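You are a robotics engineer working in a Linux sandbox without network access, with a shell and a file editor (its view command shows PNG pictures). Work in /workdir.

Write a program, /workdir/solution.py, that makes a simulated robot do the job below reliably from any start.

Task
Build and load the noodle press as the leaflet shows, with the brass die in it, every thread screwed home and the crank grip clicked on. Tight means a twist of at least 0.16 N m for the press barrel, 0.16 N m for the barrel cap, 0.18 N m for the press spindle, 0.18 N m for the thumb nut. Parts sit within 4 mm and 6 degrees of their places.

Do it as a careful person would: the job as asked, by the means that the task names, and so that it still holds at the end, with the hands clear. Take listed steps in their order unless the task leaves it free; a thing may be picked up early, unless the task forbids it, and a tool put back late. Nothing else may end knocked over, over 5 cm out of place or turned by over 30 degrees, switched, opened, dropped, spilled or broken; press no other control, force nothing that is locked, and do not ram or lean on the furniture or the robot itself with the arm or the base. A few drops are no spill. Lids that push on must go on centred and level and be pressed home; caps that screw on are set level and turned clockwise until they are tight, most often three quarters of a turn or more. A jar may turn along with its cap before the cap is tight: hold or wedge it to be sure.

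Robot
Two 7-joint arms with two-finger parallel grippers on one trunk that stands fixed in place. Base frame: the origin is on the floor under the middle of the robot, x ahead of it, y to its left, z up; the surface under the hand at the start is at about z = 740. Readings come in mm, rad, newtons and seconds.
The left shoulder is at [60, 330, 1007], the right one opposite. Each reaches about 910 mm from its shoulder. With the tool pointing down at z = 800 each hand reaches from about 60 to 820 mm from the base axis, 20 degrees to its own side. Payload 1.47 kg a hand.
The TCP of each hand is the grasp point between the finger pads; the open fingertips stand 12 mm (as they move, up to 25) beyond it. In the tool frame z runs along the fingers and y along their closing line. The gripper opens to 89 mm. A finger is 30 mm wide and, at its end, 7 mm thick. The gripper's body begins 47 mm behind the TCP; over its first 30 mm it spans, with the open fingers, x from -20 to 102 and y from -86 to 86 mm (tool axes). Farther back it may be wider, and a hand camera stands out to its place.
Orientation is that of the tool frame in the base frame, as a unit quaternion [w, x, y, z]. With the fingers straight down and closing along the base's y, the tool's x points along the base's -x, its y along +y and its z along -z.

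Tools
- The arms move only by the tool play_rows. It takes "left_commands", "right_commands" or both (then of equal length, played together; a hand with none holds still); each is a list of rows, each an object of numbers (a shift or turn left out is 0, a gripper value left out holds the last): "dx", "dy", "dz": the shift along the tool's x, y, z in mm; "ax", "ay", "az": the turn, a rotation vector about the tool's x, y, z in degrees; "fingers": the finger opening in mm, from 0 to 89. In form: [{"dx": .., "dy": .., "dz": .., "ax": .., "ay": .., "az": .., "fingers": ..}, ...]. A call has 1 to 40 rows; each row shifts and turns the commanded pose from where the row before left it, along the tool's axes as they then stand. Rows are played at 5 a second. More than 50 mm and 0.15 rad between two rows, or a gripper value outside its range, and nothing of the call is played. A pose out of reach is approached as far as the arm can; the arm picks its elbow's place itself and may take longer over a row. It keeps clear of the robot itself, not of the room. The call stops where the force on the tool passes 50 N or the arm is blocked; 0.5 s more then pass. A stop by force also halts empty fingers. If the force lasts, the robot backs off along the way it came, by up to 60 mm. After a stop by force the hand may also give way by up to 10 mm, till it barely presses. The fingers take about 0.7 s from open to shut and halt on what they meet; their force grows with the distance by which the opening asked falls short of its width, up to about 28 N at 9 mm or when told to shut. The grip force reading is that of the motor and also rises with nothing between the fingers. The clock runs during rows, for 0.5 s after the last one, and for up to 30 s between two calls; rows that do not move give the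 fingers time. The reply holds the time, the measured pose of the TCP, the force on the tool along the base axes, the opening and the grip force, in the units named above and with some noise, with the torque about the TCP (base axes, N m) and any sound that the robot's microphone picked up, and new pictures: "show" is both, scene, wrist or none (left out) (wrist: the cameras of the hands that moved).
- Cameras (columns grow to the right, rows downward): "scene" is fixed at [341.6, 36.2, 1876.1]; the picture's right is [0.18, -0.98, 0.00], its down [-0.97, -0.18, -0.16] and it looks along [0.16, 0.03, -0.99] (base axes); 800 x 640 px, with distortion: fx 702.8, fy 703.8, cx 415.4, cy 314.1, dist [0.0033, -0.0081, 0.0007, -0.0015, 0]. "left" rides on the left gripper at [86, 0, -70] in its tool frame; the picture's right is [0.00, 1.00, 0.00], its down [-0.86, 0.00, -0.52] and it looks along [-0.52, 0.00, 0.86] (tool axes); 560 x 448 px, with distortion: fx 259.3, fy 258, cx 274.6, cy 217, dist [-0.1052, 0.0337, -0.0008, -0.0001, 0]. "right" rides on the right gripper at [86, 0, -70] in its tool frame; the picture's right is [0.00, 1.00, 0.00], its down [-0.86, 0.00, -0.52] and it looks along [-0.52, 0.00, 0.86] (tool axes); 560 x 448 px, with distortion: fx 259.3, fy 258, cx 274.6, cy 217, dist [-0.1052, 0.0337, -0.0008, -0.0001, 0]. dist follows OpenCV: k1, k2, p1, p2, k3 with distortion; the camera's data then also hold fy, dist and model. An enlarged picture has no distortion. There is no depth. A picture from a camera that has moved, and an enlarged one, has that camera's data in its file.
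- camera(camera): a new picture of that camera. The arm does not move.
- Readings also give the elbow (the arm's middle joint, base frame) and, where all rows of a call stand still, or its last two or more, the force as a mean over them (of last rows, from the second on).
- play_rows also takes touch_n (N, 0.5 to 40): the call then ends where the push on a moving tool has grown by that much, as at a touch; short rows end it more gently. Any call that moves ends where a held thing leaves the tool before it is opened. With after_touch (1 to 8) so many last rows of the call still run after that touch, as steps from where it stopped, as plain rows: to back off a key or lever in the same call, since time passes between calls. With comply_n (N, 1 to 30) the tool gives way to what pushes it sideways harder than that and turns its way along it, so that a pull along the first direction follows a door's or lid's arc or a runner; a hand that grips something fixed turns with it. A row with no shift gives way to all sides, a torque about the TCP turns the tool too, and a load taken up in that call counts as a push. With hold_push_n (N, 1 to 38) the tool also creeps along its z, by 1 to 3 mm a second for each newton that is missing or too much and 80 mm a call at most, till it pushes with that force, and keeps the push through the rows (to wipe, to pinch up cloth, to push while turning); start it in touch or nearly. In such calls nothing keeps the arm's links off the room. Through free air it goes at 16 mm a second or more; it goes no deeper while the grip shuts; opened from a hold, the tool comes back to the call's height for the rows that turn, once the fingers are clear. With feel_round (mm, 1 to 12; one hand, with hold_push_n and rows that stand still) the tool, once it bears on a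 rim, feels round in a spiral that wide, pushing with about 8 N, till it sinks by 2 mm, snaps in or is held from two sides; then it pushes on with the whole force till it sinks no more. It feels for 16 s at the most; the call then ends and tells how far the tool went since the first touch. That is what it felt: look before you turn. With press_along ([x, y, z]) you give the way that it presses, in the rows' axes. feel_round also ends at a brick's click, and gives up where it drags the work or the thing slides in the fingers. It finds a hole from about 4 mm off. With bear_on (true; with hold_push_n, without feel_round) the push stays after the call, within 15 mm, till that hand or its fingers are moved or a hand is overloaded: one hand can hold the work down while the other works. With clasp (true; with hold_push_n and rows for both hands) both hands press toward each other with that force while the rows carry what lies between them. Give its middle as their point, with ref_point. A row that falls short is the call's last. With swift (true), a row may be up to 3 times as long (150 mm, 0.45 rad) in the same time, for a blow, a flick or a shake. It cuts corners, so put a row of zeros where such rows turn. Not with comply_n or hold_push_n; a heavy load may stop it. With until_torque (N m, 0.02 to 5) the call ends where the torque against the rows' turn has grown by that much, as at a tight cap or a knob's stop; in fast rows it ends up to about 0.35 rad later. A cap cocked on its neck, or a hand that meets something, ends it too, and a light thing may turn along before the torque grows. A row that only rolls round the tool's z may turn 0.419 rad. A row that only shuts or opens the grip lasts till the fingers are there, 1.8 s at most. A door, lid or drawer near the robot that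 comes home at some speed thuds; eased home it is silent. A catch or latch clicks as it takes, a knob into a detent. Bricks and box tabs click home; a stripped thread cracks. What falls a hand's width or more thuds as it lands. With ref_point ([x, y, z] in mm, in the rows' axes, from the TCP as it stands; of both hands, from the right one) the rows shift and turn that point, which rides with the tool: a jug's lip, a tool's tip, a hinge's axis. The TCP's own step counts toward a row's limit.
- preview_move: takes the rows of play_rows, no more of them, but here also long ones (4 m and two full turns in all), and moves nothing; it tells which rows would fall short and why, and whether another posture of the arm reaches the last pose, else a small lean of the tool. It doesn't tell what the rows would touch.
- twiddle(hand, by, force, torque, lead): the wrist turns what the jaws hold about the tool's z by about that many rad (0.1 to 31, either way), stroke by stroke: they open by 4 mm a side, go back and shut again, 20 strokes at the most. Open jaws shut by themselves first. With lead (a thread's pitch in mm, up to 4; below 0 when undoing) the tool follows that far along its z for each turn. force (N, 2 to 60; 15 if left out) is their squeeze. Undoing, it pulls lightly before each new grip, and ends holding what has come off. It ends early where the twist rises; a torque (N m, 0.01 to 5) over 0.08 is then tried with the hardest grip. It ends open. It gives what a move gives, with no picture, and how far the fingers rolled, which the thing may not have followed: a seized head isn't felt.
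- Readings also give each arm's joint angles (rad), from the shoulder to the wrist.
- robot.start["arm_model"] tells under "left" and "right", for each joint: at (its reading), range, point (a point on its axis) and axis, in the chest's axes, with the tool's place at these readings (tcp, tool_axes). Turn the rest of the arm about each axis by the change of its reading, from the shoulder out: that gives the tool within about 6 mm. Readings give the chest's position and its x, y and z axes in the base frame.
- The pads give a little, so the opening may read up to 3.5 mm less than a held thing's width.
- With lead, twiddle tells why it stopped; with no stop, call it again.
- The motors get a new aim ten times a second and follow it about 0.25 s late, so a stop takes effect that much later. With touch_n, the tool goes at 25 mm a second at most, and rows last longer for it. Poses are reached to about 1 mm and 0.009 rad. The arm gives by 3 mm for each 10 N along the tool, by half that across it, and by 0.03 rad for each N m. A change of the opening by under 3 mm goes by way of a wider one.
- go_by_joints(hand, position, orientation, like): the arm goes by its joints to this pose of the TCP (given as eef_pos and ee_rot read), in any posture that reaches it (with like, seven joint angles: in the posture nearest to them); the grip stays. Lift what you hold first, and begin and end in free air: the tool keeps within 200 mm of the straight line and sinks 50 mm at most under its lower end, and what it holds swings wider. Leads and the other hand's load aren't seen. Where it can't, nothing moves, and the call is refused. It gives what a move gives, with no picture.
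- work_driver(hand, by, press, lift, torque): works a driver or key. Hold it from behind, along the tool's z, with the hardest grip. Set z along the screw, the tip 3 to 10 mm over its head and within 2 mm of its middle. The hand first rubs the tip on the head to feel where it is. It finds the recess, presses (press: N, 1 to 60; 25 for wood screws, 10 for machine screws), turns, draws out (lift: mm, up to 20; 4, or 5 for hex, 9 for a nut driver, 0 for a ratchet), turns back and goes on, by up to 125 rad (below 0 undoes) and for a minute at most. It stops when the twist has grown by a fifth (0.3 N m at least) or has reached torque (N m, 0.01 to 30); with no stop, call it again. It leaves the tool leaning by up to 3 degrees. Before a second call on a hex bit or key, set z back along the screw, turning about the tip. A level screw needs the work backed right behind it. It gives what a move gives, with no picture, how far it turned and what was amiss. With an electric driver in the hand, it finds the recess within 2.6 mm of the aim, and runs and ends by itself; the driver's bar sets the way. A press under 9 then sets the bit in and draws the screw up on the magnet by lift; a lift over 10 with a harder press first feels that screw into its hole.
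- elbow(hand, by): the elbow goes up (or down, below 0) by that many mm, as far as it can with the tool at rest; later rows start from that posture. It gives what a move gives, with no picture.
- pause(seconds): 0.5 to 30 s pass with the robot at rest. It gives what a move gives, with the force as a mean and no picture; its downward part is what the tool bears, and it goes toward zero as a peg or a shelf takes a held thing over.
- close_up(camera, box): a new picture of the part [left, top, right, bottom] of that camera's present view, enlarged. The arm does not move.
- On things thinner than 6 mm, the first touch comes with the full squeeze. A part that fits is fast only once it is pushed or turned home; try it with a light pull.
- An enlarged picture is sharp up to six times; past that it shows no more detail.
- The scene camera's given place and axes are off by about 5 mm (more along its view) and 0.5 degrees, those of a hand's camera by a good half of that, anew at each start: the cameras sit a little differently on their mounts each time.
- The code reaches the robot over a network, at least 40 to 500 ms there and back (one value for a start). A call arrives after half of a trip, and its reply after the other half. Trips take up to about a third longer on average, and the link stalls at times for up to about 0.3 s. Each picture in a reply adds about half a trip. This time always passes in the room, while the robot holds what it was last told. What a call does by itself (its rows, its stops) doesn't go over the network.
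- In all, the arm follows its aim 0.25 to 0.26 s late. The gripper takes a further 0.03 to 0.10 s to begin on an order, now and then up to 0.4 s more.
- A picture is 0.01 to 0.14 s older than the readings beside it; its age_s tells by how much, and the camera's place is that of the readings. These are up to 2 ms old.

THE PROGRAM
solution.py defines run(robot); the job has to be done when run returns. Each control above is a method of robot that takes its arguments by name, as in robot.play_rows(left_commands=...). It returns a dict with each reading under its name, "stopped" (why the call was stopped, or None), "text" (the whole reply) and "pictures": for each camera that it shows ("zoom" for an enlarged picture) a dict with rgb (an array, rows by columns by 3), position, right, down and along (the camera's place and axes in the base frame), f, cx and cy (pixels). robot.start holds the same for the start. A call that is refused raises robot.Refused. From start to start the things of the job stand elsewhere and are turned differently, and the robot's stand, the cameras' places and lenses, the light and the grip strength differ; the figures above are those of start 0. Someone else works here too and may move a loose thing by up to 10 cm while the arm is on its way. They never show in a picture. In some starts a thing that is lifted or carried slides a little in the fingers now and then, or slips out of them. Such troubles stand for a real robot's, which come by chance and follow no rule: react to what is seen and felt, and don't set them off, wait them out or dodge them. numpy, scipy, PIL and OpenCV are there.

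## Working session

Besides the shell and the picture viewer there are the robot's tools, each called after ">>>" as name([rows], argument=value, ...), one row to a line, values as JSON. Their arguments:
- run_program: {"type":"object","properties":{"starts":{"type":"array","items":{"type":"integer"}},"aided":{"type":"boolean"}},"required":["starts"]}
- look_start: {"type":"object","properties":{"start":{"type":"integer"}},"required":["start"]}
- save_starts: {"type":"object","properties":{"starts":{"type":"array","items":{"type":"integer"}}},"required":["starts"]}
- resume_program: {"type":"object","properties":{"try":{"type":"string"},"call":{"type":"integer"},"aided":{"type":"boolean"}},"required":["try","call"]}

Start 0 reads:
time: 0.0
left_eef_pos: [342.5, 189.8, 1132.3]
left_ee_rot: [0.0, 0.0, 1.0, 0.0]
left_ft_force: [0.1, 0.7, 0.1]
left_ft_torque: [0.03, 0.01, -0.01]
left_opening: 88.7
left_grasp_force: 0.0
left_joint angles: [1.11, -0.595, -0.428, 2.04, -0.236, 1.651, -2.41]
left_elbow: [24.8, 450.3, 1275.5]
right_eef_pos: [442.2, -136.1, 1045.9]
right_ee_rot: [0.0, 0.0, 1.0, 0.0]
right_ft_force: [-0.3, -0.6, -0.7]
right_ft_torque: [0.0, 0.03, 0.0]
right_opening: 88.8
right_grasp_force: 0.0
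right_joint angles: [1.038, -0.201, -0.517, 1.998, -0.101, 1.319, -2.587]
right_elbow: [77.6, -358.8, 1302.1]
chest position: [-0.0, 0.1, 1006.9]
chest axes: [[1.0, -0.0002, 0.0], [0.0002, 1.0, 0.0], [0.0, 0.0, 1.0]]
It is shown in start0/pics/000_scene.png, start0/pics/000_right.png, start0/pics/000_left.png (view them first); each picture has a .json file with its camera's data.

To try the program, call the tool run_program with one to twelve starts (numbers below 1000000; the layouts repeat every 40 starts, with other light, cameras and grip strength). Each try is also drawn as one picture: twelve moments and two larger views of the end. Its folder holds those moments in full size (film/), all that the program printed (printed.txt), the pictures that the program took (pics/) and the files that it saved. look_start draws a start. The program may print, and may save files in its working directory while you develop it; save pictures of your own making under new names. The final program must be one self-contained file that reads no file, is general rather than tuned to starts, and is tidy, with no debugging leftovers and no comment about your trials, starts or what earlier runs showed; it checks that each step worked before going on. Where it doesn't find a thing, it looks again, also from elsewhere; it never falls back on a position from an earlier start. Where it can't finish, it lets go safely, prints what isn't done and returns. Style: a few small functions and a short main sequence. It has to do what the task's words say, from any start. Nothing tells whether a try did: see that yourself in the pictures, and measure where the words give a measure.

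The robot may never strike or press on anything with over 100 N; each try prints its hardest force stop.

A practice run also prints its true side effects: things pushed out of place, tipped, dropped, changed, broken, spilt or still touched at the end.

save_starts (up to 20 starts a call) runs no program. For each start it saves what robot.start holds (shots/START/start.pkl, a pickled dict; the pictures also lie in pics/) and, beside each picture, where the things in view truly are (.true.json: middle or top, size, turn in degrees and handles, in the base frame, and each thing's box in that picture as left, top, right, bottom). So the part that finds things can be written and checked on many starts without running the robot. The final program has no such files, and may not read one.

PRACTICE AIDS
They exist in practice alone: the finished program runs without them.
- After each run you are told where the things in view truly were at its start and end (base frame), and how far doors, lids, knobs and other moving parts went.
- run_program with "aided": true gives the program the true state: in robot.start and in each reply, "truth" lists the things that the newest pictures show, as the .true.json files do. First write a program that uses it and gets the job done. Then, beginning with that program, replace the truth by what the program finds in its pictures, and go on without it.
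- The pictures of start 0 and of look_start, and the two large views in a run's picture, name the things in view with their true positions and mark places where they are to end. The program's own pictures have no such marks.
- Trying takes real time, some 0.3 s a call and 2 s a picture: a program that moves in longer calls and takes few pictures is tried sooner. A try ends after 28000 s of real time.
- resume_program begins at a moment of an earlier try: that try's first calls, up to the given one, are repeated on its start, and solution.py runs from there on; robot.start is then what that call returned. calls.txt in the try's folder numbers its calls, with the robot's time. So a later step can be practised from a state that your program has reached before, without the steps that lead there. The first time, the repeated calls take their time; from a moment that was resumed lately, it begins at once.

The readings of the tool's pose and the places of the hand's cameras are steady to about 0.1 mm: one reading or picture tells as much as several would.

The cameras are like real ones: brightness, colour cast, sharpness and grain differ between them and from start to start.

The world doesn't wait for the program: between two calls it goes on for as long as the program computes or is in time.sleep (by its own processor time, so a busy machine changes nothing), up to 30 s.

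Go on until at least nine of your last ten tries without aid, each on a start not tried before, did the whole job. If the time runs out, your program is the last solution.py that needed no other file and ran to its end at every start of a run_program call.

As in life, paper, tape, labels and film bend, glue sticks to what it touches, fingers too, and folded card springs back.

```bash
cd /workdir && ls -laR . | head -50 && cat start0/pics/*.json && nproc && free -g
```

```text
.:
total 16
drwxr-xr-x  4 agent agent 4096 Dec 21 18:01 .
drwxr-xr-x 22 root  root  4096 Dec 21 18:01 ..
drwxr-xr-x  2 agent agent 4096 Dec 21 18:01 pics
drwxr-xr-x  3 agent agent 4096 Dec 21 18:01 start0

./pics:
total 8
drwxr-xr-x 2 agent agent 4096 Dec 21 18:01 .
drwxr-xr-x 4 agent agent 4096 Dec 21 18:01 ..

./start0:
total 12
drwxr-xr-x 3 agent agent 4096 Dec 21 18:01 .
drwxr-xr-x 4 agent agent 4096 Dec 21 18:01 ..
drwxr-xr-x 2 agent agent 4096 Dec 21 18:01 pics

./start0/pics:
total 1216
drwxr-xr-x 2 agent agent   4096 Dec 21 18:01 .
drwxr-xr-x 3 agent agent   4096 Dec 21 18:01 ..
-rw-r--r-- 1 agent agent    273 Jan  1  1970 000_left.json
-rw-r--r-- 1 agent agent 316713 Jan  1  1970 000_left.png
-rw-r--r-- 1 agent agent    274 Jan  1  1970 000_right.json
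-rw-r--r-- 1 agent agent 315210 Jan  1  1970 000_right.png
-rw-r--r-- 1 agent agent    274 Jan  1  1970 000_scene.json
-rw-r--r-- 1 agent agent 587554 Jan  1  1970 000_scene.png
{"position": [256.7, 190.2, 1201.4], "right": [0.0004, 1.0, 0.0012], "down": [0.8557, -0.0009, 0.5174], "along": [0.5174, 0.0008, -0.8557], "f": 259.3, "cx": 274.6, "cy": 217.0, "fy": 258.0, "dist": [-0.1052, 0.0337, -0.0008, -0.0001, 0], "model": "radial", "age_s": 0.045}{"position": [355.1, -136.3, 1116.5], "right": [0.0001, 1.0, 0.0011], "down": [0.8556, -0.0006, 0.5176], "along": [0.5176, 0.0008, -0.8556], "f": 259.3, "cx": 274.6, "cy": 217.0, "fy": 258.0, "dist": [-0.1052, 0.0337, -0.0008, -0.0001, 0], "model": "radial", "age_s": 0.054}{"position": [341.6, 36.2, 1876.1], "right": [0.1849, -0.9828, 0.0], "down": [-0.9695, -0.1824, -0.1637], "along": [0.1609, 0.0303, -0.9865], "f": 702.8, "cx": 415.4, "cy": 314.1, "fy": 703.8, "dist": [0.0033, -0.0081, 0.0007, -0.0015, 0], "model": "radial", "age_s": 0.048}2
               total        used        free      shared  buff/cache   available
Mem:               3           0           3           0           0           3
Swap:              0           0           0
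```

View /workdir/start0/pics/000_scene.png

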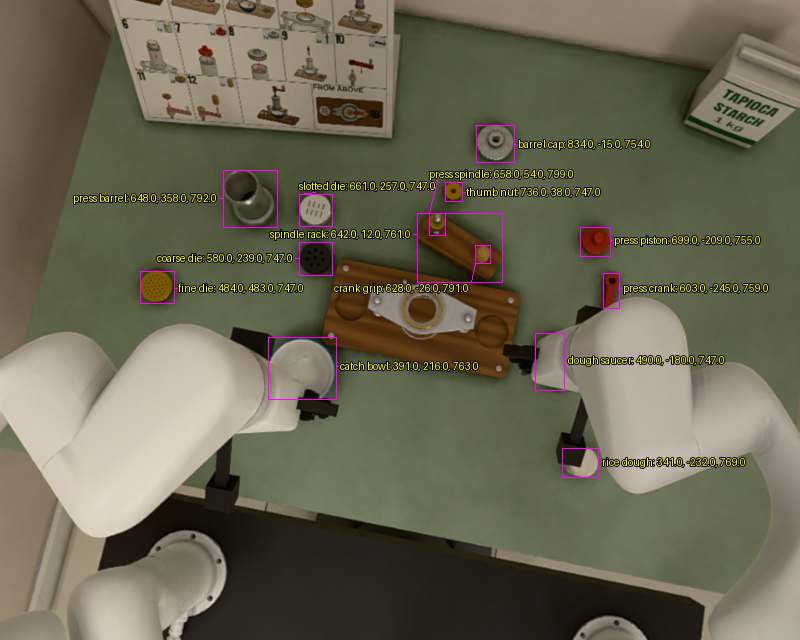

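View /workdir/start0/pics/000_right.png

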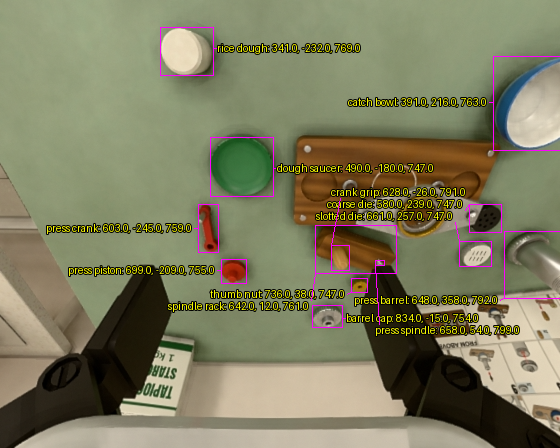

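View /workdir/start0/pics/000_left.png

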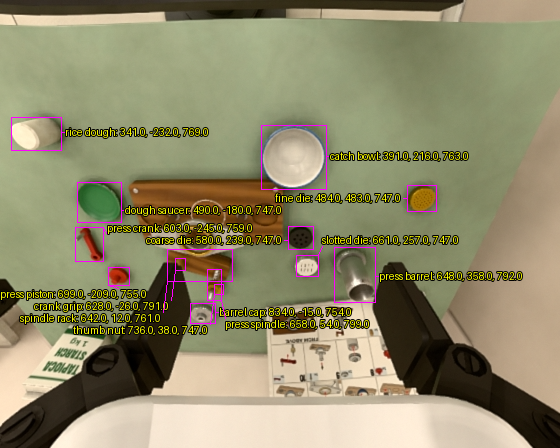

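>>> save_starts(starts=[0,1,2,3,4,5,6,7,8,9,10,11,12,13,14,15,16,17,18,19])

```text
shots/0: start.pkl, pics/000_scene.true.json, pics/000_right.true.json, pics/000_left.true.json
shots/1: start.pkl, pics/000_scene.true.json, pics/000_right.true.json, pics/000_left.true.json
shots/2: start.pkl, pics/000_scene.true.json, pics/000_right.true.json, pics/000_left.true.json
shots/3: start.pkl, pics/000_scene.true.json, pics/000_right.true.json, pics/000_left.true.json
shots/4: start.pkl, pics/000_scene.true.json, pics/000_right.true.json, pics/000_left.true.json
shots/5: start.pkl, pics/000_scene.true.json, pics/000_right.true.json, pics/000_left.true.json
shots/6: start.pkl, pics/000_scene.true.json, pics/000_right.true.json, pics/000_left.true.json
shots/7: start.pkl, pics/000_scene.true.json, pics/000_right.true.json, pics/000_left.true.json
shots/8: start.pkl, pics/000_scene.true.json, pics/000_right.true.json, pics/000_left.true.json
shots/9: start.pkl, pics/000_scene.true.json, pics/000_right.true.json, pics/000_left.true.json
shots/10: start.pkl, pics/000_scene.true.json, pics/000_right.true.json, pics/000_left.true.json
shots/11: start.pkl, pics/000_scene.true.json, pics/000_right.true.json, pics/000_left.true.json
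shots/12: start.pkl, pics/000_scene.true.json, pics/000_right.true.json, pics/000_left.true.json
shots/13: start.pkl, pics/000_scene.true.json, pics/000_right.true.json, pics/000_left.true.json
shots/14: start.pkl, pics/000_scene.true.json, pics/000_right.true.json, pics/000_left.true.json
shots/15: start.pkl, pics/000_scene.true.json, pics/000_right.true.json, pics/000_left.true.json
shots/16: start.pkl, pics/000_scene.true.json, pics/000_right.true.json, pics/000_left.true.json
shots/17: start.pkl, pics/000_scene.true.json, pics/000_right.true.json, pics/000_left.true.json
shots/18: start.pkl, pics/000_scene.true.json, pics/000_right.true.json, pics/000_left.true.json
shots/19: start.pkl, pics/000_scene.true.json, pics/000_right.true.json, pics/000_left.true.json
```

```bash
cd /workdir && ls -R shots | head -30; cat shots/0/pics/*scene.true.json; python3 -c "
import pickle
d=pickle.load(open('shots/0/start.pkl','rb'))
for k,v in d.items():
    if k=='pictures':
        for c,p in v.items(): print(c,{a:(b if a!='rgb' else b.shape) for a,b in p.items()})
    else: print(k,v)
"; python3 -V; pip list 2>/dev/null
```

```text
shots:
0
1
10
11
12
13
14
15
16
17
18
19
2
3
4
5
6
7
8
9

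shots/0:
pics
start.pkl

shots/0/pics:
000_left.json
000_left.png
000_left.true.json
{"time_s": 0.0, "things": [{"name": "catch bowl", "centre": [391.0, 216.0, 763.0], "size": [108.0, 105.0, 46.0], "yaw": -60.0, "tilt": 0, "foot_top_z": [740.0, 786.0], "box": [268, 337, 336, 399]}, {"name": "fine die", "centre": [484.0, 483.0, 747.0], "size": [52.0, 52.0, 14.0], "yaw": 169.0, "tilt": 0, "foot_top_z": [740.0, 754.0], "box": [140, 271, 174, 303]}, {"name": "slotted die", "centre": [661.0, 257.0, 747.0], "size": [52.0, 52.0, 14.0], "yaw": -3.0, "tilt": 0, "foot_top_z": [740.0, 754.0], "box": [299, 194, 332, 226]}, {"name": "coarse die", "centre": [580.0, 239.0, 747.0], "size": [52.0, 52.0, 14.0], "yaw": -93.0, "tilt": 0, "foot_top_z": [740.0, 754.0], "box": [299, 242, 332, 275]}, {"name": "rice dough", "centre": [341.0, -232.0, 769.0], "size": [45.0, 45.0, 58.0], "yaw": -139.0, "tilt": 0, "foot_top_z": [740.0, 798.0], "box": [562, 448, 598, 477]}, {"name": "press piston", "centre": [699.0, -209.0, 755.0], "size": [47.0, 47.0, 31.0], "yaw": 46.0, "tilt": 0, "foot_top_z": [740.0, 771.0], "box": [580, 227, 610, 256]}, {"name": "press crank", "centre": [603.0, -245.0, 759.0], "size": [90.0, 22.0, 39.0], "yaw": -179.0, "tilt": 0, "foot_top_z": [740.0, 779.0], "box": [603, 273, 619, 308]}, {"name": "press barrel", "centre": [648.0, 358.0, 792.0], "size": [69.0, 69.0, 105.0], "yaw": -26.0, "tilt": 0, "foot_top_z": [740.0, 845.0], "box": [223, 170, 277, 227]}, {"name": "barrel cap", "centre": [834.0, -15.0, 754.0], "size": [61.0, 61.0, 28.0], "yaw": 0.0, "tilt": 0, "foot_top_z": [740.0, 768.0], "box": [476, 125, 514, 162]}, {"name": "press spindle", "centre": [658.0, 54.0, 799.0], "size": [26.0, 26.0, 107.0], "yaw": -111.0, "tilt": 0, "foot_top_z": [746.0, 853.0], "box": [429, 213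, 445, 235]}, {"name": "thumb nut", "centre": [736.0, 38.0, 747.0], "size": [30.0, 30.0, 15.0], "yaw": 93.0, "tilt": 0, "foot_top_z": [740.0, 755.0], "box": [445, 182, 462, 201]}, {"name": "crank grip", "centre": [628.0, -26.0, 791.0], "size": [23.0, 23.0, 42.0], "yaw": -111.0, "tilt": 0, "foot_top_z": [770.0, 812.0], "box": [475, 245, 490, 263]}, {"name": "dough saucer", "centre": [490.0, -180.0, 747.0], "size": [92.0, 90.0, 14.0], "yaw": -90.0, "tilt": 0, "foot_top_z": [740.0, 754.0], "box": [535, 333, 564, 390]}, {"name": "spindle rack", "centre": [642.0, 12.0, 761.0], "size": [140.0, 50.0, 42.0], "yaw": -111.0, "tilt": 0, "foot_top_z": [740.0, 782.0], "box": [417, 213, 502, 282]}]}stopped None
text time: 0.0
left_eef_pos: [342.5, 189.8, 1132.3]
left_ee_rot: [0.0, 0.0, 1.0, 0.0]
left_ft_force: [0.1, 0.7, 0.1]
left_ft_torque: [0.03, 0.01, -0.01]
left_opening: 88.7
left_grasp_force: 0.0
left_joint angles: [1.11, -0.595, -0.428, 2.04, -0.236, 1.651, -2.41]
left_elbow: [24.8, 450.3, 1275.5]
right_eef_pos: [442.2, -136.1, 1045.9]
right_ee_rot: [0.0, 0.0, 1.0, 0.0]
right_ft_force: [-0.3, -0.6, -0.7]
right_ft_torque: [0.0, 0.03, 0.0]
right_opening: 88.8
right_grasp_force: 0.0
right_joint angles: [1.038, -0.201, -0.517, 1.998, -0.101, 1.319, -2.587]
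right_elbow: [77.6, -358.8, 1302.1]
chest position: [-0.0, 0.1, 1006.9]
chest axes: [[1.0, -0.0002, 0.0], [0.0002, 1.0, 0.0], [0.0, 0.0, 1.0]]
time 0.0
left_eef_pos [342.5, 189.8, 1132.3]
left_ee_rot [0.0, 0.0, 1.0, 0.0]
left_ft_force [0.1, 0.7, 0.1]
left_ft_torque [0.03, 0.01, -0.01]
left_opening 88.7
left_grasp_force 0.0
left_joint angles [1.11, -0.595, -0.428, 2.04, -0.236, 1.651, -2.41]
left_elbow [24.8, 450.3, 1275.5]
right_eef_pos [442.2, -136.1, 1045.9]
right_ee_rot [0.0, 0.0, 1.0, 0.0]
right_ft_force [-0.3, -0.6, -0.7]
right_ft_torque [0.0, 0.03, 0.0]
right_opening 88.8
right_grasp_force 0.0
right_joint angles [1.038, -0.201, -0.517, 1.998, -0.101, 1.319, -2.587]
right_elbow [77.6, -358.8, 1302.1]
chest position [-0.0, 0.1, 1006.9]
chest axes [[1.0, -0.0002, 0.0], [0.0002, 1.0, 0.0], [0.0, 0.0, 1.0]]
scene {'position': array([ 341.6,   36.2, 1876.1]), 'right': array([ 0.1849, -0.9828,  0.    ]), 'down': array([-0.9695, -0.1824, -0.1637]), 'along': array([ 0.1609,  0.0303, -0.9865]), 'f': 702.8, 'cx': 415.4, 'cy': 314.1, 'fy': 703.8, 'dist': array([ 0.0033, -0.0081,  0.0007, -0.0015,  0.    ]), 'model': 'radial', 'age_s': 0.048, 'rgb': (640, 800, 3)}
right {'position': array([ 355.1, -136.3, 1116.5]), 'right': array([1.0e-04, 1.0e+00, 1.1e-03]), 'down': array([ 8.556e-01, -6.000e-04,  5.176e-01]), 'along': array([ 5.176e-01,  8.000e-04, -8.556e-01]), 'f': 259.3, 'cx': 274.6, 'cy': 217.0, 'fy': 258.0, 'dist': array([-1.052e-01,  3.370e-02, -8.000e-04, -1.000e-04,  0.000e+00]), 'model': 'radial', 'age_s': 0.054, 'rgb': (448, 560, 3)}
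left {'position': array([ 256.7,  190.2, 1201.4]), 'right': array([4.0e-04, 1.0e+00, 1.2e-03]), 'down': array([ 0.8557, -0.0009,  0.5174]), 'along': array([ 5.174e-01,  8.000e-04, -8.557e-01]), 'f': 259.3, 'cx': 274.6, 'cy': 217.0, 'fy': 258.0, 'dist': array([-1.052e-01,  3.370e-02, -8.000e-04, -1.000e-04,  0.000e+00]), 'model': 'radial', 'age_s': 0.045, 'rgb': (448, 560, 3)}
arm_model {'left': {'at': [1.11073, -0.59446, -0.42691, 2.03959, -0.23475, 1.65161, -2.41065], 'range': [[-3.05433, 3.05433], [-2.02458, 2.05949], [-3.05433, 3.05433], [-0.05236, 3.15905], [-3.05433, 3.05433], [-1.65806, 3.10669], [-3.05433, 3.05433]], 'point': [[60.0, 330.0, 0.0], [60.0, 330.0, 0.0], [-12.9, 477.0, 242.7], [24.2, 451.2, 269.5], [285.8, 240.7, 372.2], [285.8, 240.7, 372.2], [342.4, 190.0, 275.2]], 'axis': [[0.0, 0.0, -1.0], [0.8961, 0.4439, 0.0], [0.2486, -0.5019, -0.8284], [0.6634, 0.7115, -0.2319], [-0.742, 0.6656, -0.0806], [0.6677, 0.7444, 0.0], [0.0001, -0.0001, 1.0]], 'slides': [False, False, False, False, False, False, False], 'tcp': [342.4, 190.0, 125.4], 'tool_axes': [[-1.0, 0.0002, 0.0001], [0.0002, 1.0, 0.0001], [-0.0001, 0.0001, -1.0]]}, 'right': {'at': [1.0383, -0.20001, -0.51644, 1.9977, -0.1014, 1.31964, -2.58571], 'range': [[-3.05433, 3.05433], [-2.02458, 2.05949], [-3.05433, 3.05433], [-0.05236, 3.15905], [-3.05433, 3.05433], [-1.65806, 3.10669], [-3.05433, 3.05433]], 'point': [[60.0, -330.0, 0.0], [60.0, -330.0, 0.0], [30.4, -380.1, 287.2], [75.5, -354.8, 296.2], [377.7, -176.3, 285.8], [377.7, -176.3, 285.8], [442.3, -136.2, 188.8]], 'axis': [[0.0, 0.0, 1.0], [-0.8615, 0.5077, 0.0], [-0.1009, -0.1711, 0.9801], [-0.5035, 0.8584, 0.0981], [0.8229, 0.511, -0.2486], [-0.5276, 0.8495, 0.0], [0.0, 0.0, -1.0]], 'slides': [False, False, False, False, False, False, False],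 'tcp': [442.3, -136.2, 39.0], 'tool_axes': [[-1.0, 0.0001, 0.0], [0.0001, 1.0, 0.0], [0.0, 0.0, -1.0]]}}
Python 3.13.15
```

```bash
cd /workdir && python3 -c "
from PIL import Image
ims=[Image.open(f'shots/{i}/pics/000_scene.png') for i in range(20)]
for k in range(0,20,4):
    m=Image.new('RGB',(1600,1280))
    for j in range(4): m.paste(ims[k+j],((j%2)*800,(j//2)*640))
    m.save(f'/tmp/m{k}.png')
import cv2,scipy,numpy;print(cv2.__version__,scipy.__version__,numpy.__version__)
try:
    import matplotlib; print('mpl')
except Exception as e: print(e)
"
```

```text
4.12.0 1.16.1 2.3.5
No module named 'matplotlib'
```

View /tmp/m0.png

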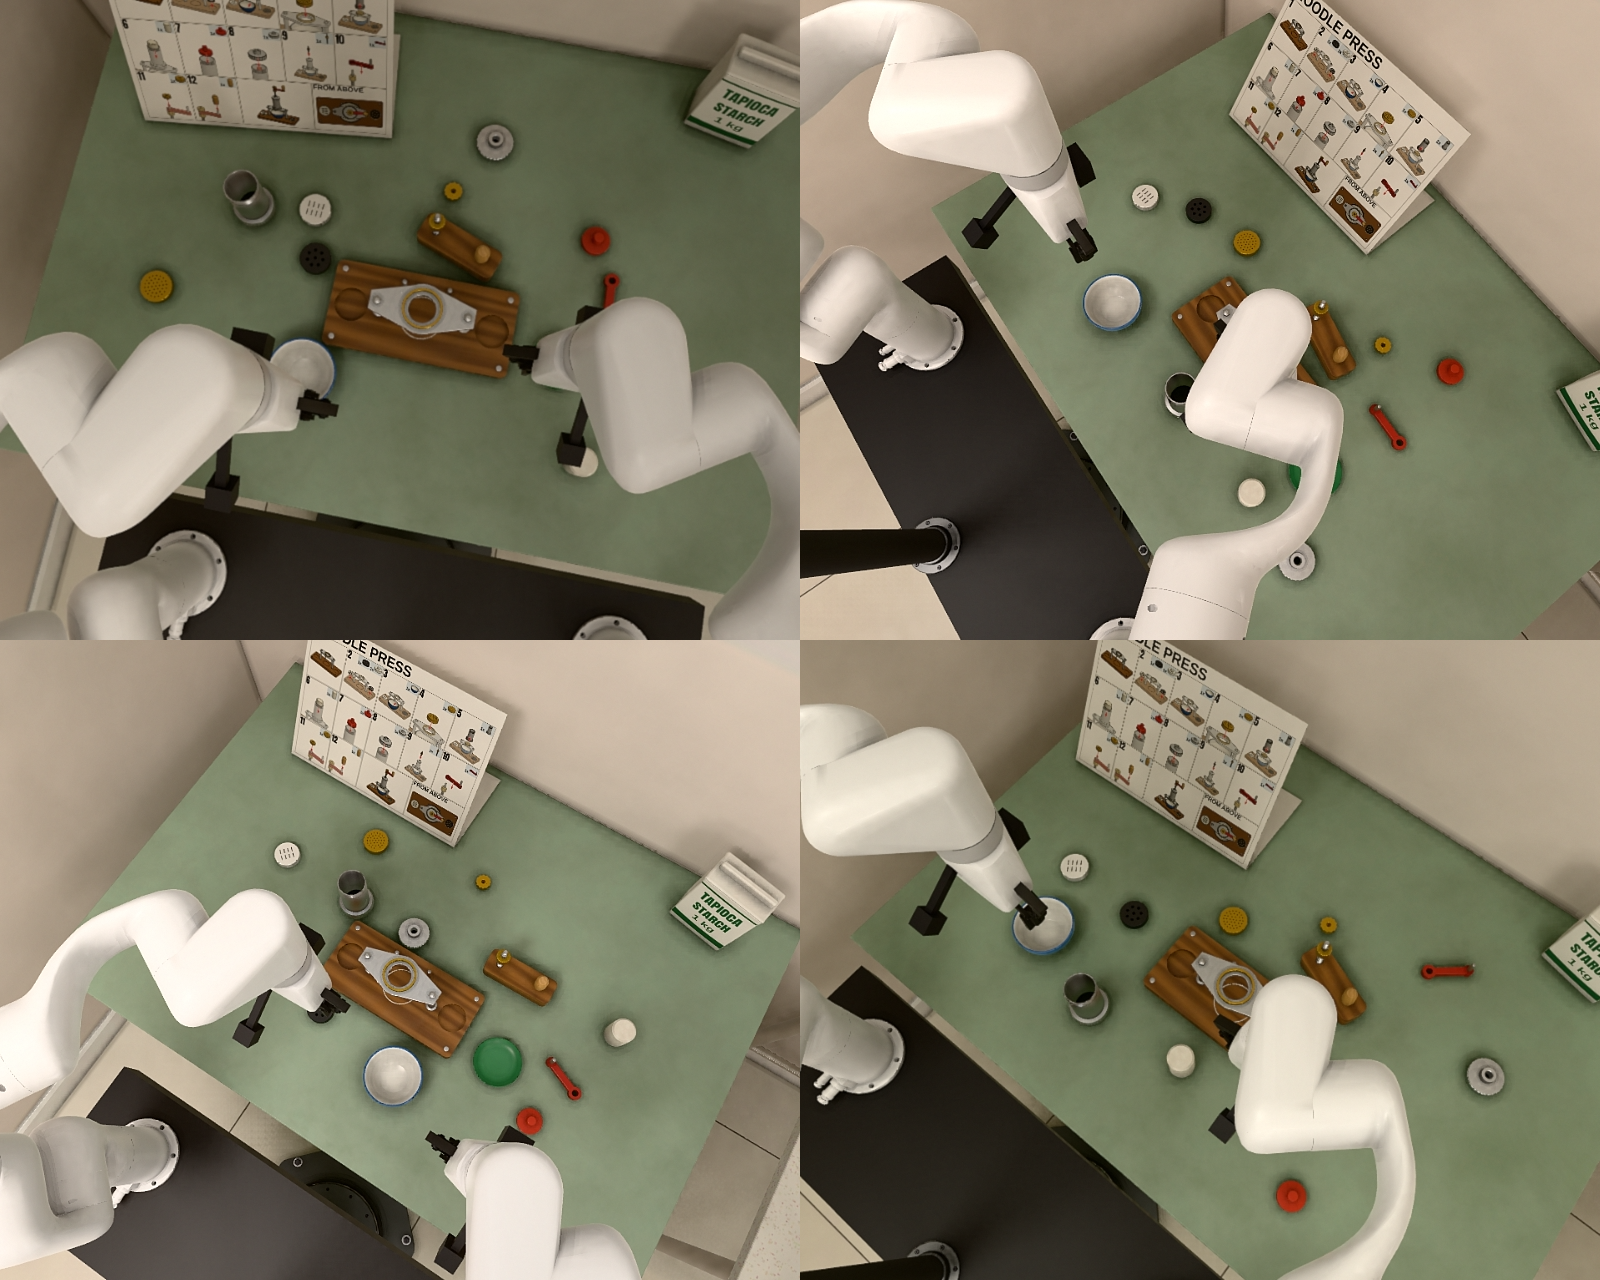

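View /tmp/m4.png

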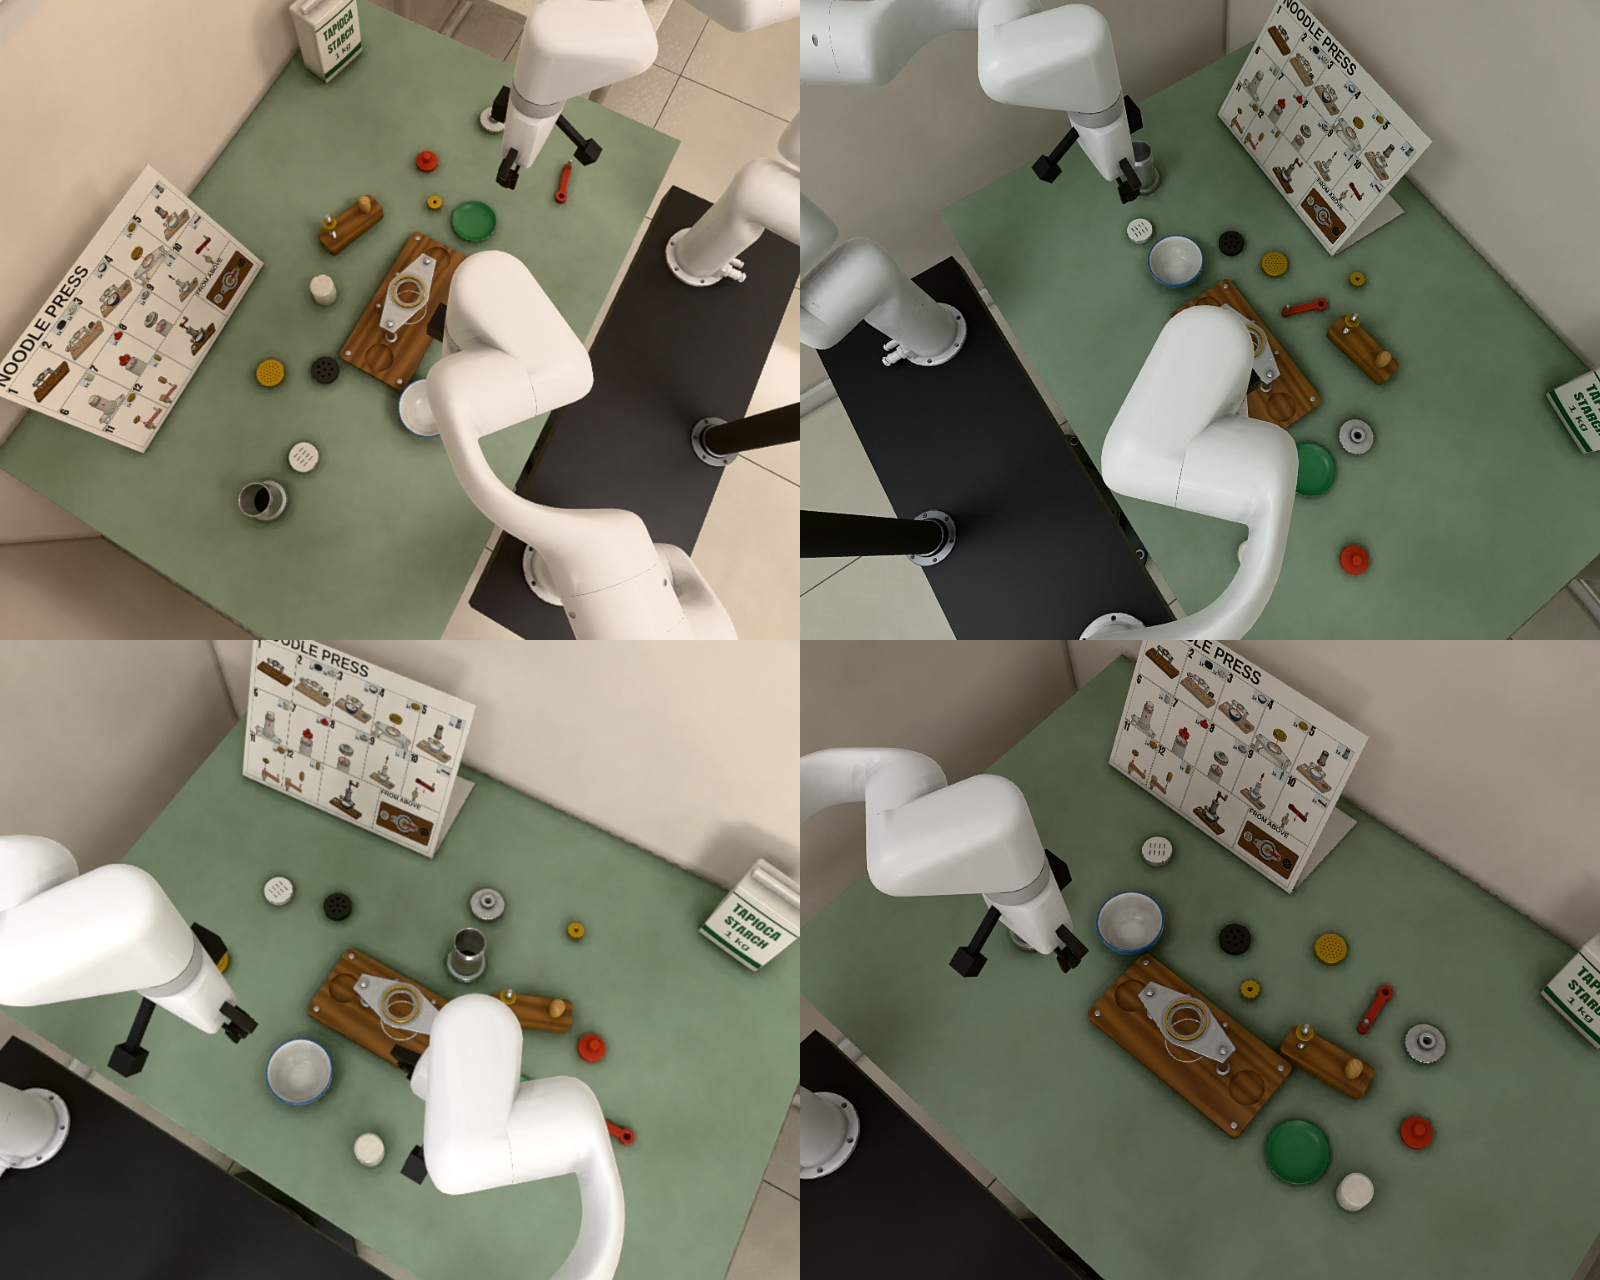

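```bash
cd /workdir && cat > solution.py <<'E'
from PIL import Image
def run(robot):
    i=0
    for box in ([300,0,440,112],[400,40,540,152],[460,80,600,192],[300,60,440,172],[380,110,520,222],[410,160,550,272],[280,300,500,476],[470,360,590,456]):
        r=robot.close_up(camera='scene',box=box)
        print(r['text'], {k:(v if k!='rgb' else v.shape) for k,v in r['pictures']['zoom'].items()})
        i+=1
    print(robot.start.get('truth'))
E
python3 - <<'E'
import json,glob
for s in range(20):
    d={}
    for c in ('scene','left','right'):
        for t in json.load(open(f'/workdir/shots/{s}/pics/000_{c}.true.json'))['things']:
            d[t['name']]=t
    print(s,' '.join(f"{n.split()[-1] if 'die' not in n else n[:4]}:{t['centre'][0]:.0f},{t['centre'][1]:.0f}" for n,t in sorted(d.items())))
E
```

```text
0 cap:834,-15 bowl:391,216 coar:580,239 grip:628,-26 saucer:490,-180 fine:484,483 barrel:648,358 crank:603,-245 piston:699,-209 spindle:658,54 dough:341,-232 slot:661,257 rack:642,12 nut:736,38
1 cap:375,-374 bowl:371,175 coar:619,251 grip:644,-148 saucer:490,-280 fine:653,138 barrel:377,-43 crank:643,-295 piston:803,-287 spindle:661,-65 dough:377,-244 slot:549,338 rack:652,-109 nut:733,-177
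2 cap:673,138 bowl:413,20 coar:448,208 grip:704,-125 saucer:540,-130 fine:803,312 barrel:669,273 crank:579,-249 piston:478,-233 spindle:702,-40 dough:705,-296 slot:681,452 nut:840,75
3 cap:678,-507 bowl:413,246 coar:537,147 grip:636,-251 saucer:490,-330 fine:640,-2 barrel:358,94 crank:801,-360 piston:324,-363 spindle:667,-172 dough:379,-95 slot:542,298 rack:651,-214 nut:740,-144
4 cap:563,-417 bowl:388,207 coar:595,233 grip:691,-86 saucer:490,-180 fine:682,288 barrel:559,484 crank:365,-352 piston:643,-258 spindle:720,-6 dough:676,102 slot:544,390 rack:705,-49 nut:581,-178
5 cap:594,-284 bowl:517,178 coar:639,162 grip:713,-205 saucer:490,-280 fine:681,73 barrel:574,391 crank:673,-35 piston:462,-439 spindle:701,-121 dough:325,-332 slot:502,291 nut:795,-48
6 cap:785,-121 bowl:353,-5 coar:645,114 grip:655,-318 saucer:490,-330 fine:443,244 barrel:665,-143 crank:532,-476 piston:638,-400 spindle:620,-240 dough:306,-166 slot:617,225 rack:638,-281 nut:819,-284
7 cap:745,-282 bowl:602,195 coar:698,56 grip:629,-223 fine:783,-75 barrel:497,322 crank:743,-190 piston:624,-348 spindle:616,-139 dough:492,-326 slot:744,265 nut:643,-19
8 cap:723,-11 bowl:400,144 coar:619,244 grip:661,-202 saucer:490,-280 fine:637,-37 barrel:734,149 crank:380,-147 piston:490,-427 spindle:654,-117 dough:640,-354 slot:616,75 nut:598,-469
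9 cap:582,-344 bowl:562,488 coar:679,360 grip:626,-227 saucer:490,-230 fine:734,225 barrel:511,298 crank:689,-10 piston:289,-59 spindle:615,-142 dough:852,-254 slot:286,152 rack:621,-187 nut:783,-163
10 cap:512,-515 bowl:384,182 coar:718,278 grip:640,-234 saucer:490,-280 fine:783,-39 barrel:570,393 crank:757,-311 piston:623,-443 spindle:651,-150 dough:395,-60 slot:364,326 rack:645,-195 nut:702,73
11 cap:673,-194 bowl:548,215 coar:665,408 grip:743,-75 saucer:540,-230 fine:736,93 barrel:477,376 crank:324,-141 piston:477,-358 spindle:702,-1 dough:447,34 slot:767,172 rack:724,-40 nut:857,-152
12 cap:457,41 bowl:559,209 coar:586,345 grip:699,-132 saucer:540,-230 fine:720,385 barrel:812,10 crank:796,-302 piston:781,-204 spindle:690,-48 dough:352,-43 slot:694,52 nut:694,-216
13 cap:409,-113 bowl:526,176 coar:334,154 grip:631,-208 saucer:490,-280 fine:635,-11 barrel:666,169 crank:753,-145 piston:671,-346 spindle:658,-128 dough:438,-500 slot:382,13 rack:644,-170 nut:543,-392
14 cap:651,-27 bowl:638,330 coar:333,171 grip:629,-221 saucer:490,-280 fine:712,70 barrel:756,-116 crank:852,-195 piston:668,-328 spindle:647,-138 dough:434,-389 slot:695,176 rack:637,-182 nut:593,-296
15 cap:604,-412 bowl:429,64 coar:728,311 grip:658,-229 saucer:540,-230 fine:665,27 barrel:600,273 crank:799,-213 piston:368,-60 spindle:692,-151 dough:843,-121 slot:602,382 rack:674,-192 nut:412,-397
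16 cap:361,-56 bowl:388,137 coar:450,255 grip:669,-146 saucer:490,-230 fine:611,86 barrel:793,-46 crank:762,-294 piston:648,-258 spindle:666,-62 dough:689,10 slot:615,407 rack:667,-107 nut:762,-177
17 cap:352,-54 bowl:595,289 coar:754,297 grip:627,-118 fine:715,25 barrel:332,55 crank:613,-271 piston:770,-217 spindle:618,-33 dough:624,73 slot:562,477 nut:819,-100
18 cap:534,-496 bowl:405,115 coar:603,198 grip:697,-206 saucer:540,-280 fine:686,65 barrel:787,114 crank:883,-289 piston:396,-302 spindle:699,-121 dough:647,-303 slot:728,291 nut:712,-9
19 cap:841,-175 bowl:426,144 coar:666,-39 grip:666,-266 saucer:540,-330 fine:707,87 barrel:637,206 crank:900,-345 piston:504,-526 spindle:684,-183 dough:403,-309 slot:733,237 rack:675,-227 nut:798,-502
```

>>> run_program(starts=[7], aided=true)

```text
start 7: the program ran to its end; ended at 1 s after 8 calls; force stops 0; side effects: none; picture: runs/002_start7/film.png
truly, at the start (base frame, mm): catch bowl middle [602.0, 195.0, 763.0], turned 3.0 degrees; fine die middle [783.0, -75.0, 747.0], turned -128.0 degrees; slotted die middle [744.0, 265.0, 747.0], turned 37.0 degrees; coarse die middle [698.0, 56.0, 747.0], turned 171.0 degrees; rice dough middle [492.0, -326.0, 769.0], turned -157.0 degrees; press piston middle [624.0, -348.0, 755.0], turned 65.0 degrees; press crank middle [743.0, -190.0, 759.0], turned -174.0 degrees; press barrel middle [497.0, 322.0, 792.0], turned -131.0 degrees; barrel cap middle [745.0, -282.0, 754.0], turned -83.0 degrees; press spindle middle [616.0, -139.0, 799.0], turned -81.0 degrees; thumb nut middle [643.0, -19.0, 747.0], turned -117.0 degrees; crank grip middle [629.0, -223.0, 791.0], turned -81.0 degrees
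truly, at the end (base frame, mm): catch bowl middle [602.0, 195.0, 763.0], turned 3.0 degrees; fine die middle [783.0, -75.0, 747.0], turned -128.0 degrees; slotted die middle [744.0, 265.0, 747.0], turned 37.0 degrees; coarse die middle [698.0, 56.0, 747.0], turned 171.0 degrees; rice dough middle [492.0, -326.0, 769.0], turned -157.0 degrees; press piston middle [624.0, -348.0, 755.0], turned 65.0 degrees; press crank middle [743.0, -190.0, 759.0], turned -174.0 degrees; press barrel middle [497.0, 322.0, 792.0], turned -131.0 degrees; barrel cap middle [745.0, -282.0, 754.0], turned -83.0 degrees; press spindle middle [616.0, -139.0, 799.0], turned -81.0 degrees; thumb nut middle [643.0, -19.0, 747.0], turned -117.0 degrees; crank grip middle [629.0, -223.0, 791.0], turned -81.0 degrees
([ 0.6385, -0.7696,  0.    ]), 'down': array([-0.6989, -0.5798, -0.4187]), 'along': array([ 0.3223,  0.2673, -0.9081]), 'f': 4581.3, 'cx': 30.9, 'cy': 879.3, 'age_s': 0.035, 'rgb': (640, 800, 3)}
3.64 times; it has an f, cx and cy of its own {'position': array([ 238.7, -284.6, 1930.7]), 'right': array([ 0.6385, -0.7696,  0.    ]), 'down': array([-0.6989, -0.5798, -0.4187]), 'along': array([ 0.3223,  0.2673, -0.9081]), 'f': 2919.3, 'cx': 492.1, 'cy': 51.5, 'age_s': 0.042, 'rgb': (640, 800, 3)}
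6.66 times; it has an f, cx and cy of its own {'position': array([ 238.7, -284.6, 1930.7]), 'right': array([ 0.6385, -0.7696,  0.    ]), 'down': array([-0.6989, -0.5798, -0.4187]), 'along': array([ 0.3223,  0.2673, -0.9081]), 'f': 5344.2, 'cx': -363.7, 'cy': -304.4, 'age_s': 0.029, 'rgb': (640, 800, 3)}
[{'name': 'catch bowl', 'centre': [602.0, 195.0, 763.0], 'size': [108.0, 105.0, 46.0], 'yaw': 3.0, 'tilt': 0, 'foot_top_z': [740.0, 786.0]}, {'name': 'fine die', 'centre': [783.0, -75.0, 747.0], 'size': [52.0, 52.0, 14.0], 'yaw': -128.0, 'tilt': 0, 'foot_top_z': [740.0, 754.0]}, {'name': 'slotted die', 'centre': [744.0, 265.0, 747.0], 'size': [52.0, 52.0, 14.0], 'yaw': 37.0, 'tilt': 0, 'foot_top_z': [740.0, 754.0]}, {'name': 'coarse die', 'centre': [698.0, 56.0, 747.0], 'size': [52.0, 52.0, 14.0], 'yaw': 171.0, 'tilt': 0, 'foot_top_z': [740.0, 754.0]}, {'name': 'rice dough', 'centre': [492.0, -326.0, 769.0], 'size': [45.0, 45.0, 58.0], 'yaw': -157.0, 'tilt': 0, 'foot_top_z': [740.0, 798.0]}, {'name': 'press piston', 'centre': [624.0, -348.0, 755.0], 'size': [47.0, 47.0, 31.0], 'yaw': 65.0, 'tilt': 0, 'foot_top_z': [740.0, 771.0]}, {'name': 'press crank', 'centre': [743.0, -190.0, 759.0], 'size': [90.0, 22.0, 39.0], 'yaw': -174.0, 'tilt': 0, 'foot_top_z': [740.0, 779.0]}, {'name': 'press barrel', 'centre': [497.0, 322.0, 792.0], 'size': [69.0, 69.0, 105.0], 'yaw': -131.0, 'tilt': 0, 'foot_top_z': [740.0, 845.0]}, {'name': 'barrel cap', 'centre': [745.0, -282.0, 754.0], 'size': [61.0, 61.0, 28.0], 'yaw': -83.0, 'tilt': 0, 'foot_top_z': [740.0, 768.0]}, {'name': 'press spindle', 'centre': [616.0, -139.0, 799.0], 'size': [26.0, 26.0, 107.0], 'yaw': -81.0, 'tilt': 0, 'foot_top_z': [746.0, 853.0]}, {'name': 'thumb nut', 'centre': [643.0, -19.0, 747.0], 'size': [30.0, 30.0, 15.0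], 'yaw': -117.0, 'tilt': 0, 'foot_top_z': [740.0, 755.0]}, {'name': 'crank grip', 'centre': [629.0, -223.0, 791.0], 'size': [23.0, 23.0, 42.0], 'yaw': -81.0, 'tilt': 0, 'foot_top_z': [770.0, 812.0]}]
```

```bash
cd /workdir && ls runs/* runs/002_start7/*; cat runs/002_start7/calls.txt; python3 -c "
from PIL import Image
import glob
f=sorted(glob.glob('runs/002_start7/pics/*zoom*.png'))
print(f)
ims=[Image.open(x) for x in f]
for k in range(0,8,4):
    m=Image.new('RGB',(1600,1280))
    for j in range(4): m.paste(ims[k+j],((j%2)*800,(j//2)*640))
    m.save(f'/tmp/m{k}.png')
"
```

```text
runs/002_start7/calls.txt
runs/002_start7/film.png
runs/002_start7/printed.txt
runs/002_start7/solution.py

runs/002_start7:
calls.txt
film
film.png
pics
printed.txt
solution.py

runs/002_start7/film:
00_0s.png
01_0s.png
02_0s.png
03_0s.png
04_0s.png
05_0s.png
06_1s.png
07_1s.png
08_1s.png
09_1s.png
10_1s.png
11_1s.png

runs/002_start7/pics:
000_left.json
000_left.png
000_right.json
000_right.png
000_scene.json
000_scene.png
001_zoom.json
001_zoom.png
002_zoom.json
002_zoom.png
003_zoom.json
003_zoom.png
004_zoom.json
004_zoom.png
005_zoom.json
005_zoom.png
006_zoom.json
006_zoom.png
007_zoom.json
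007_zoom.png
008_zoom.json
008_zoom.png
1 0.1 s close_up
2 0.2 s close_up
3 0.4 s close_up
4 0.5 s close_up
5 0.6 s close_up
6 0.8 s close_up
7 0.9 s close_up
8 1.0 s close_up
['runs/002_start7/pics/001_zoom.png', 'runs/002_start7/pics/002_zoom.png', 'runs/002_start7/pics/003_zoom.png', 'runs/002_start7/pics/004_zoom.png', 'runs/002_start7/pics/005_zoom.png', 'runs/002_start7/pics/006_zoom.png', 'runs/002_start7/pics/007_zoom.png', 'runs/002_start7/pics/008_zoom.png']
```

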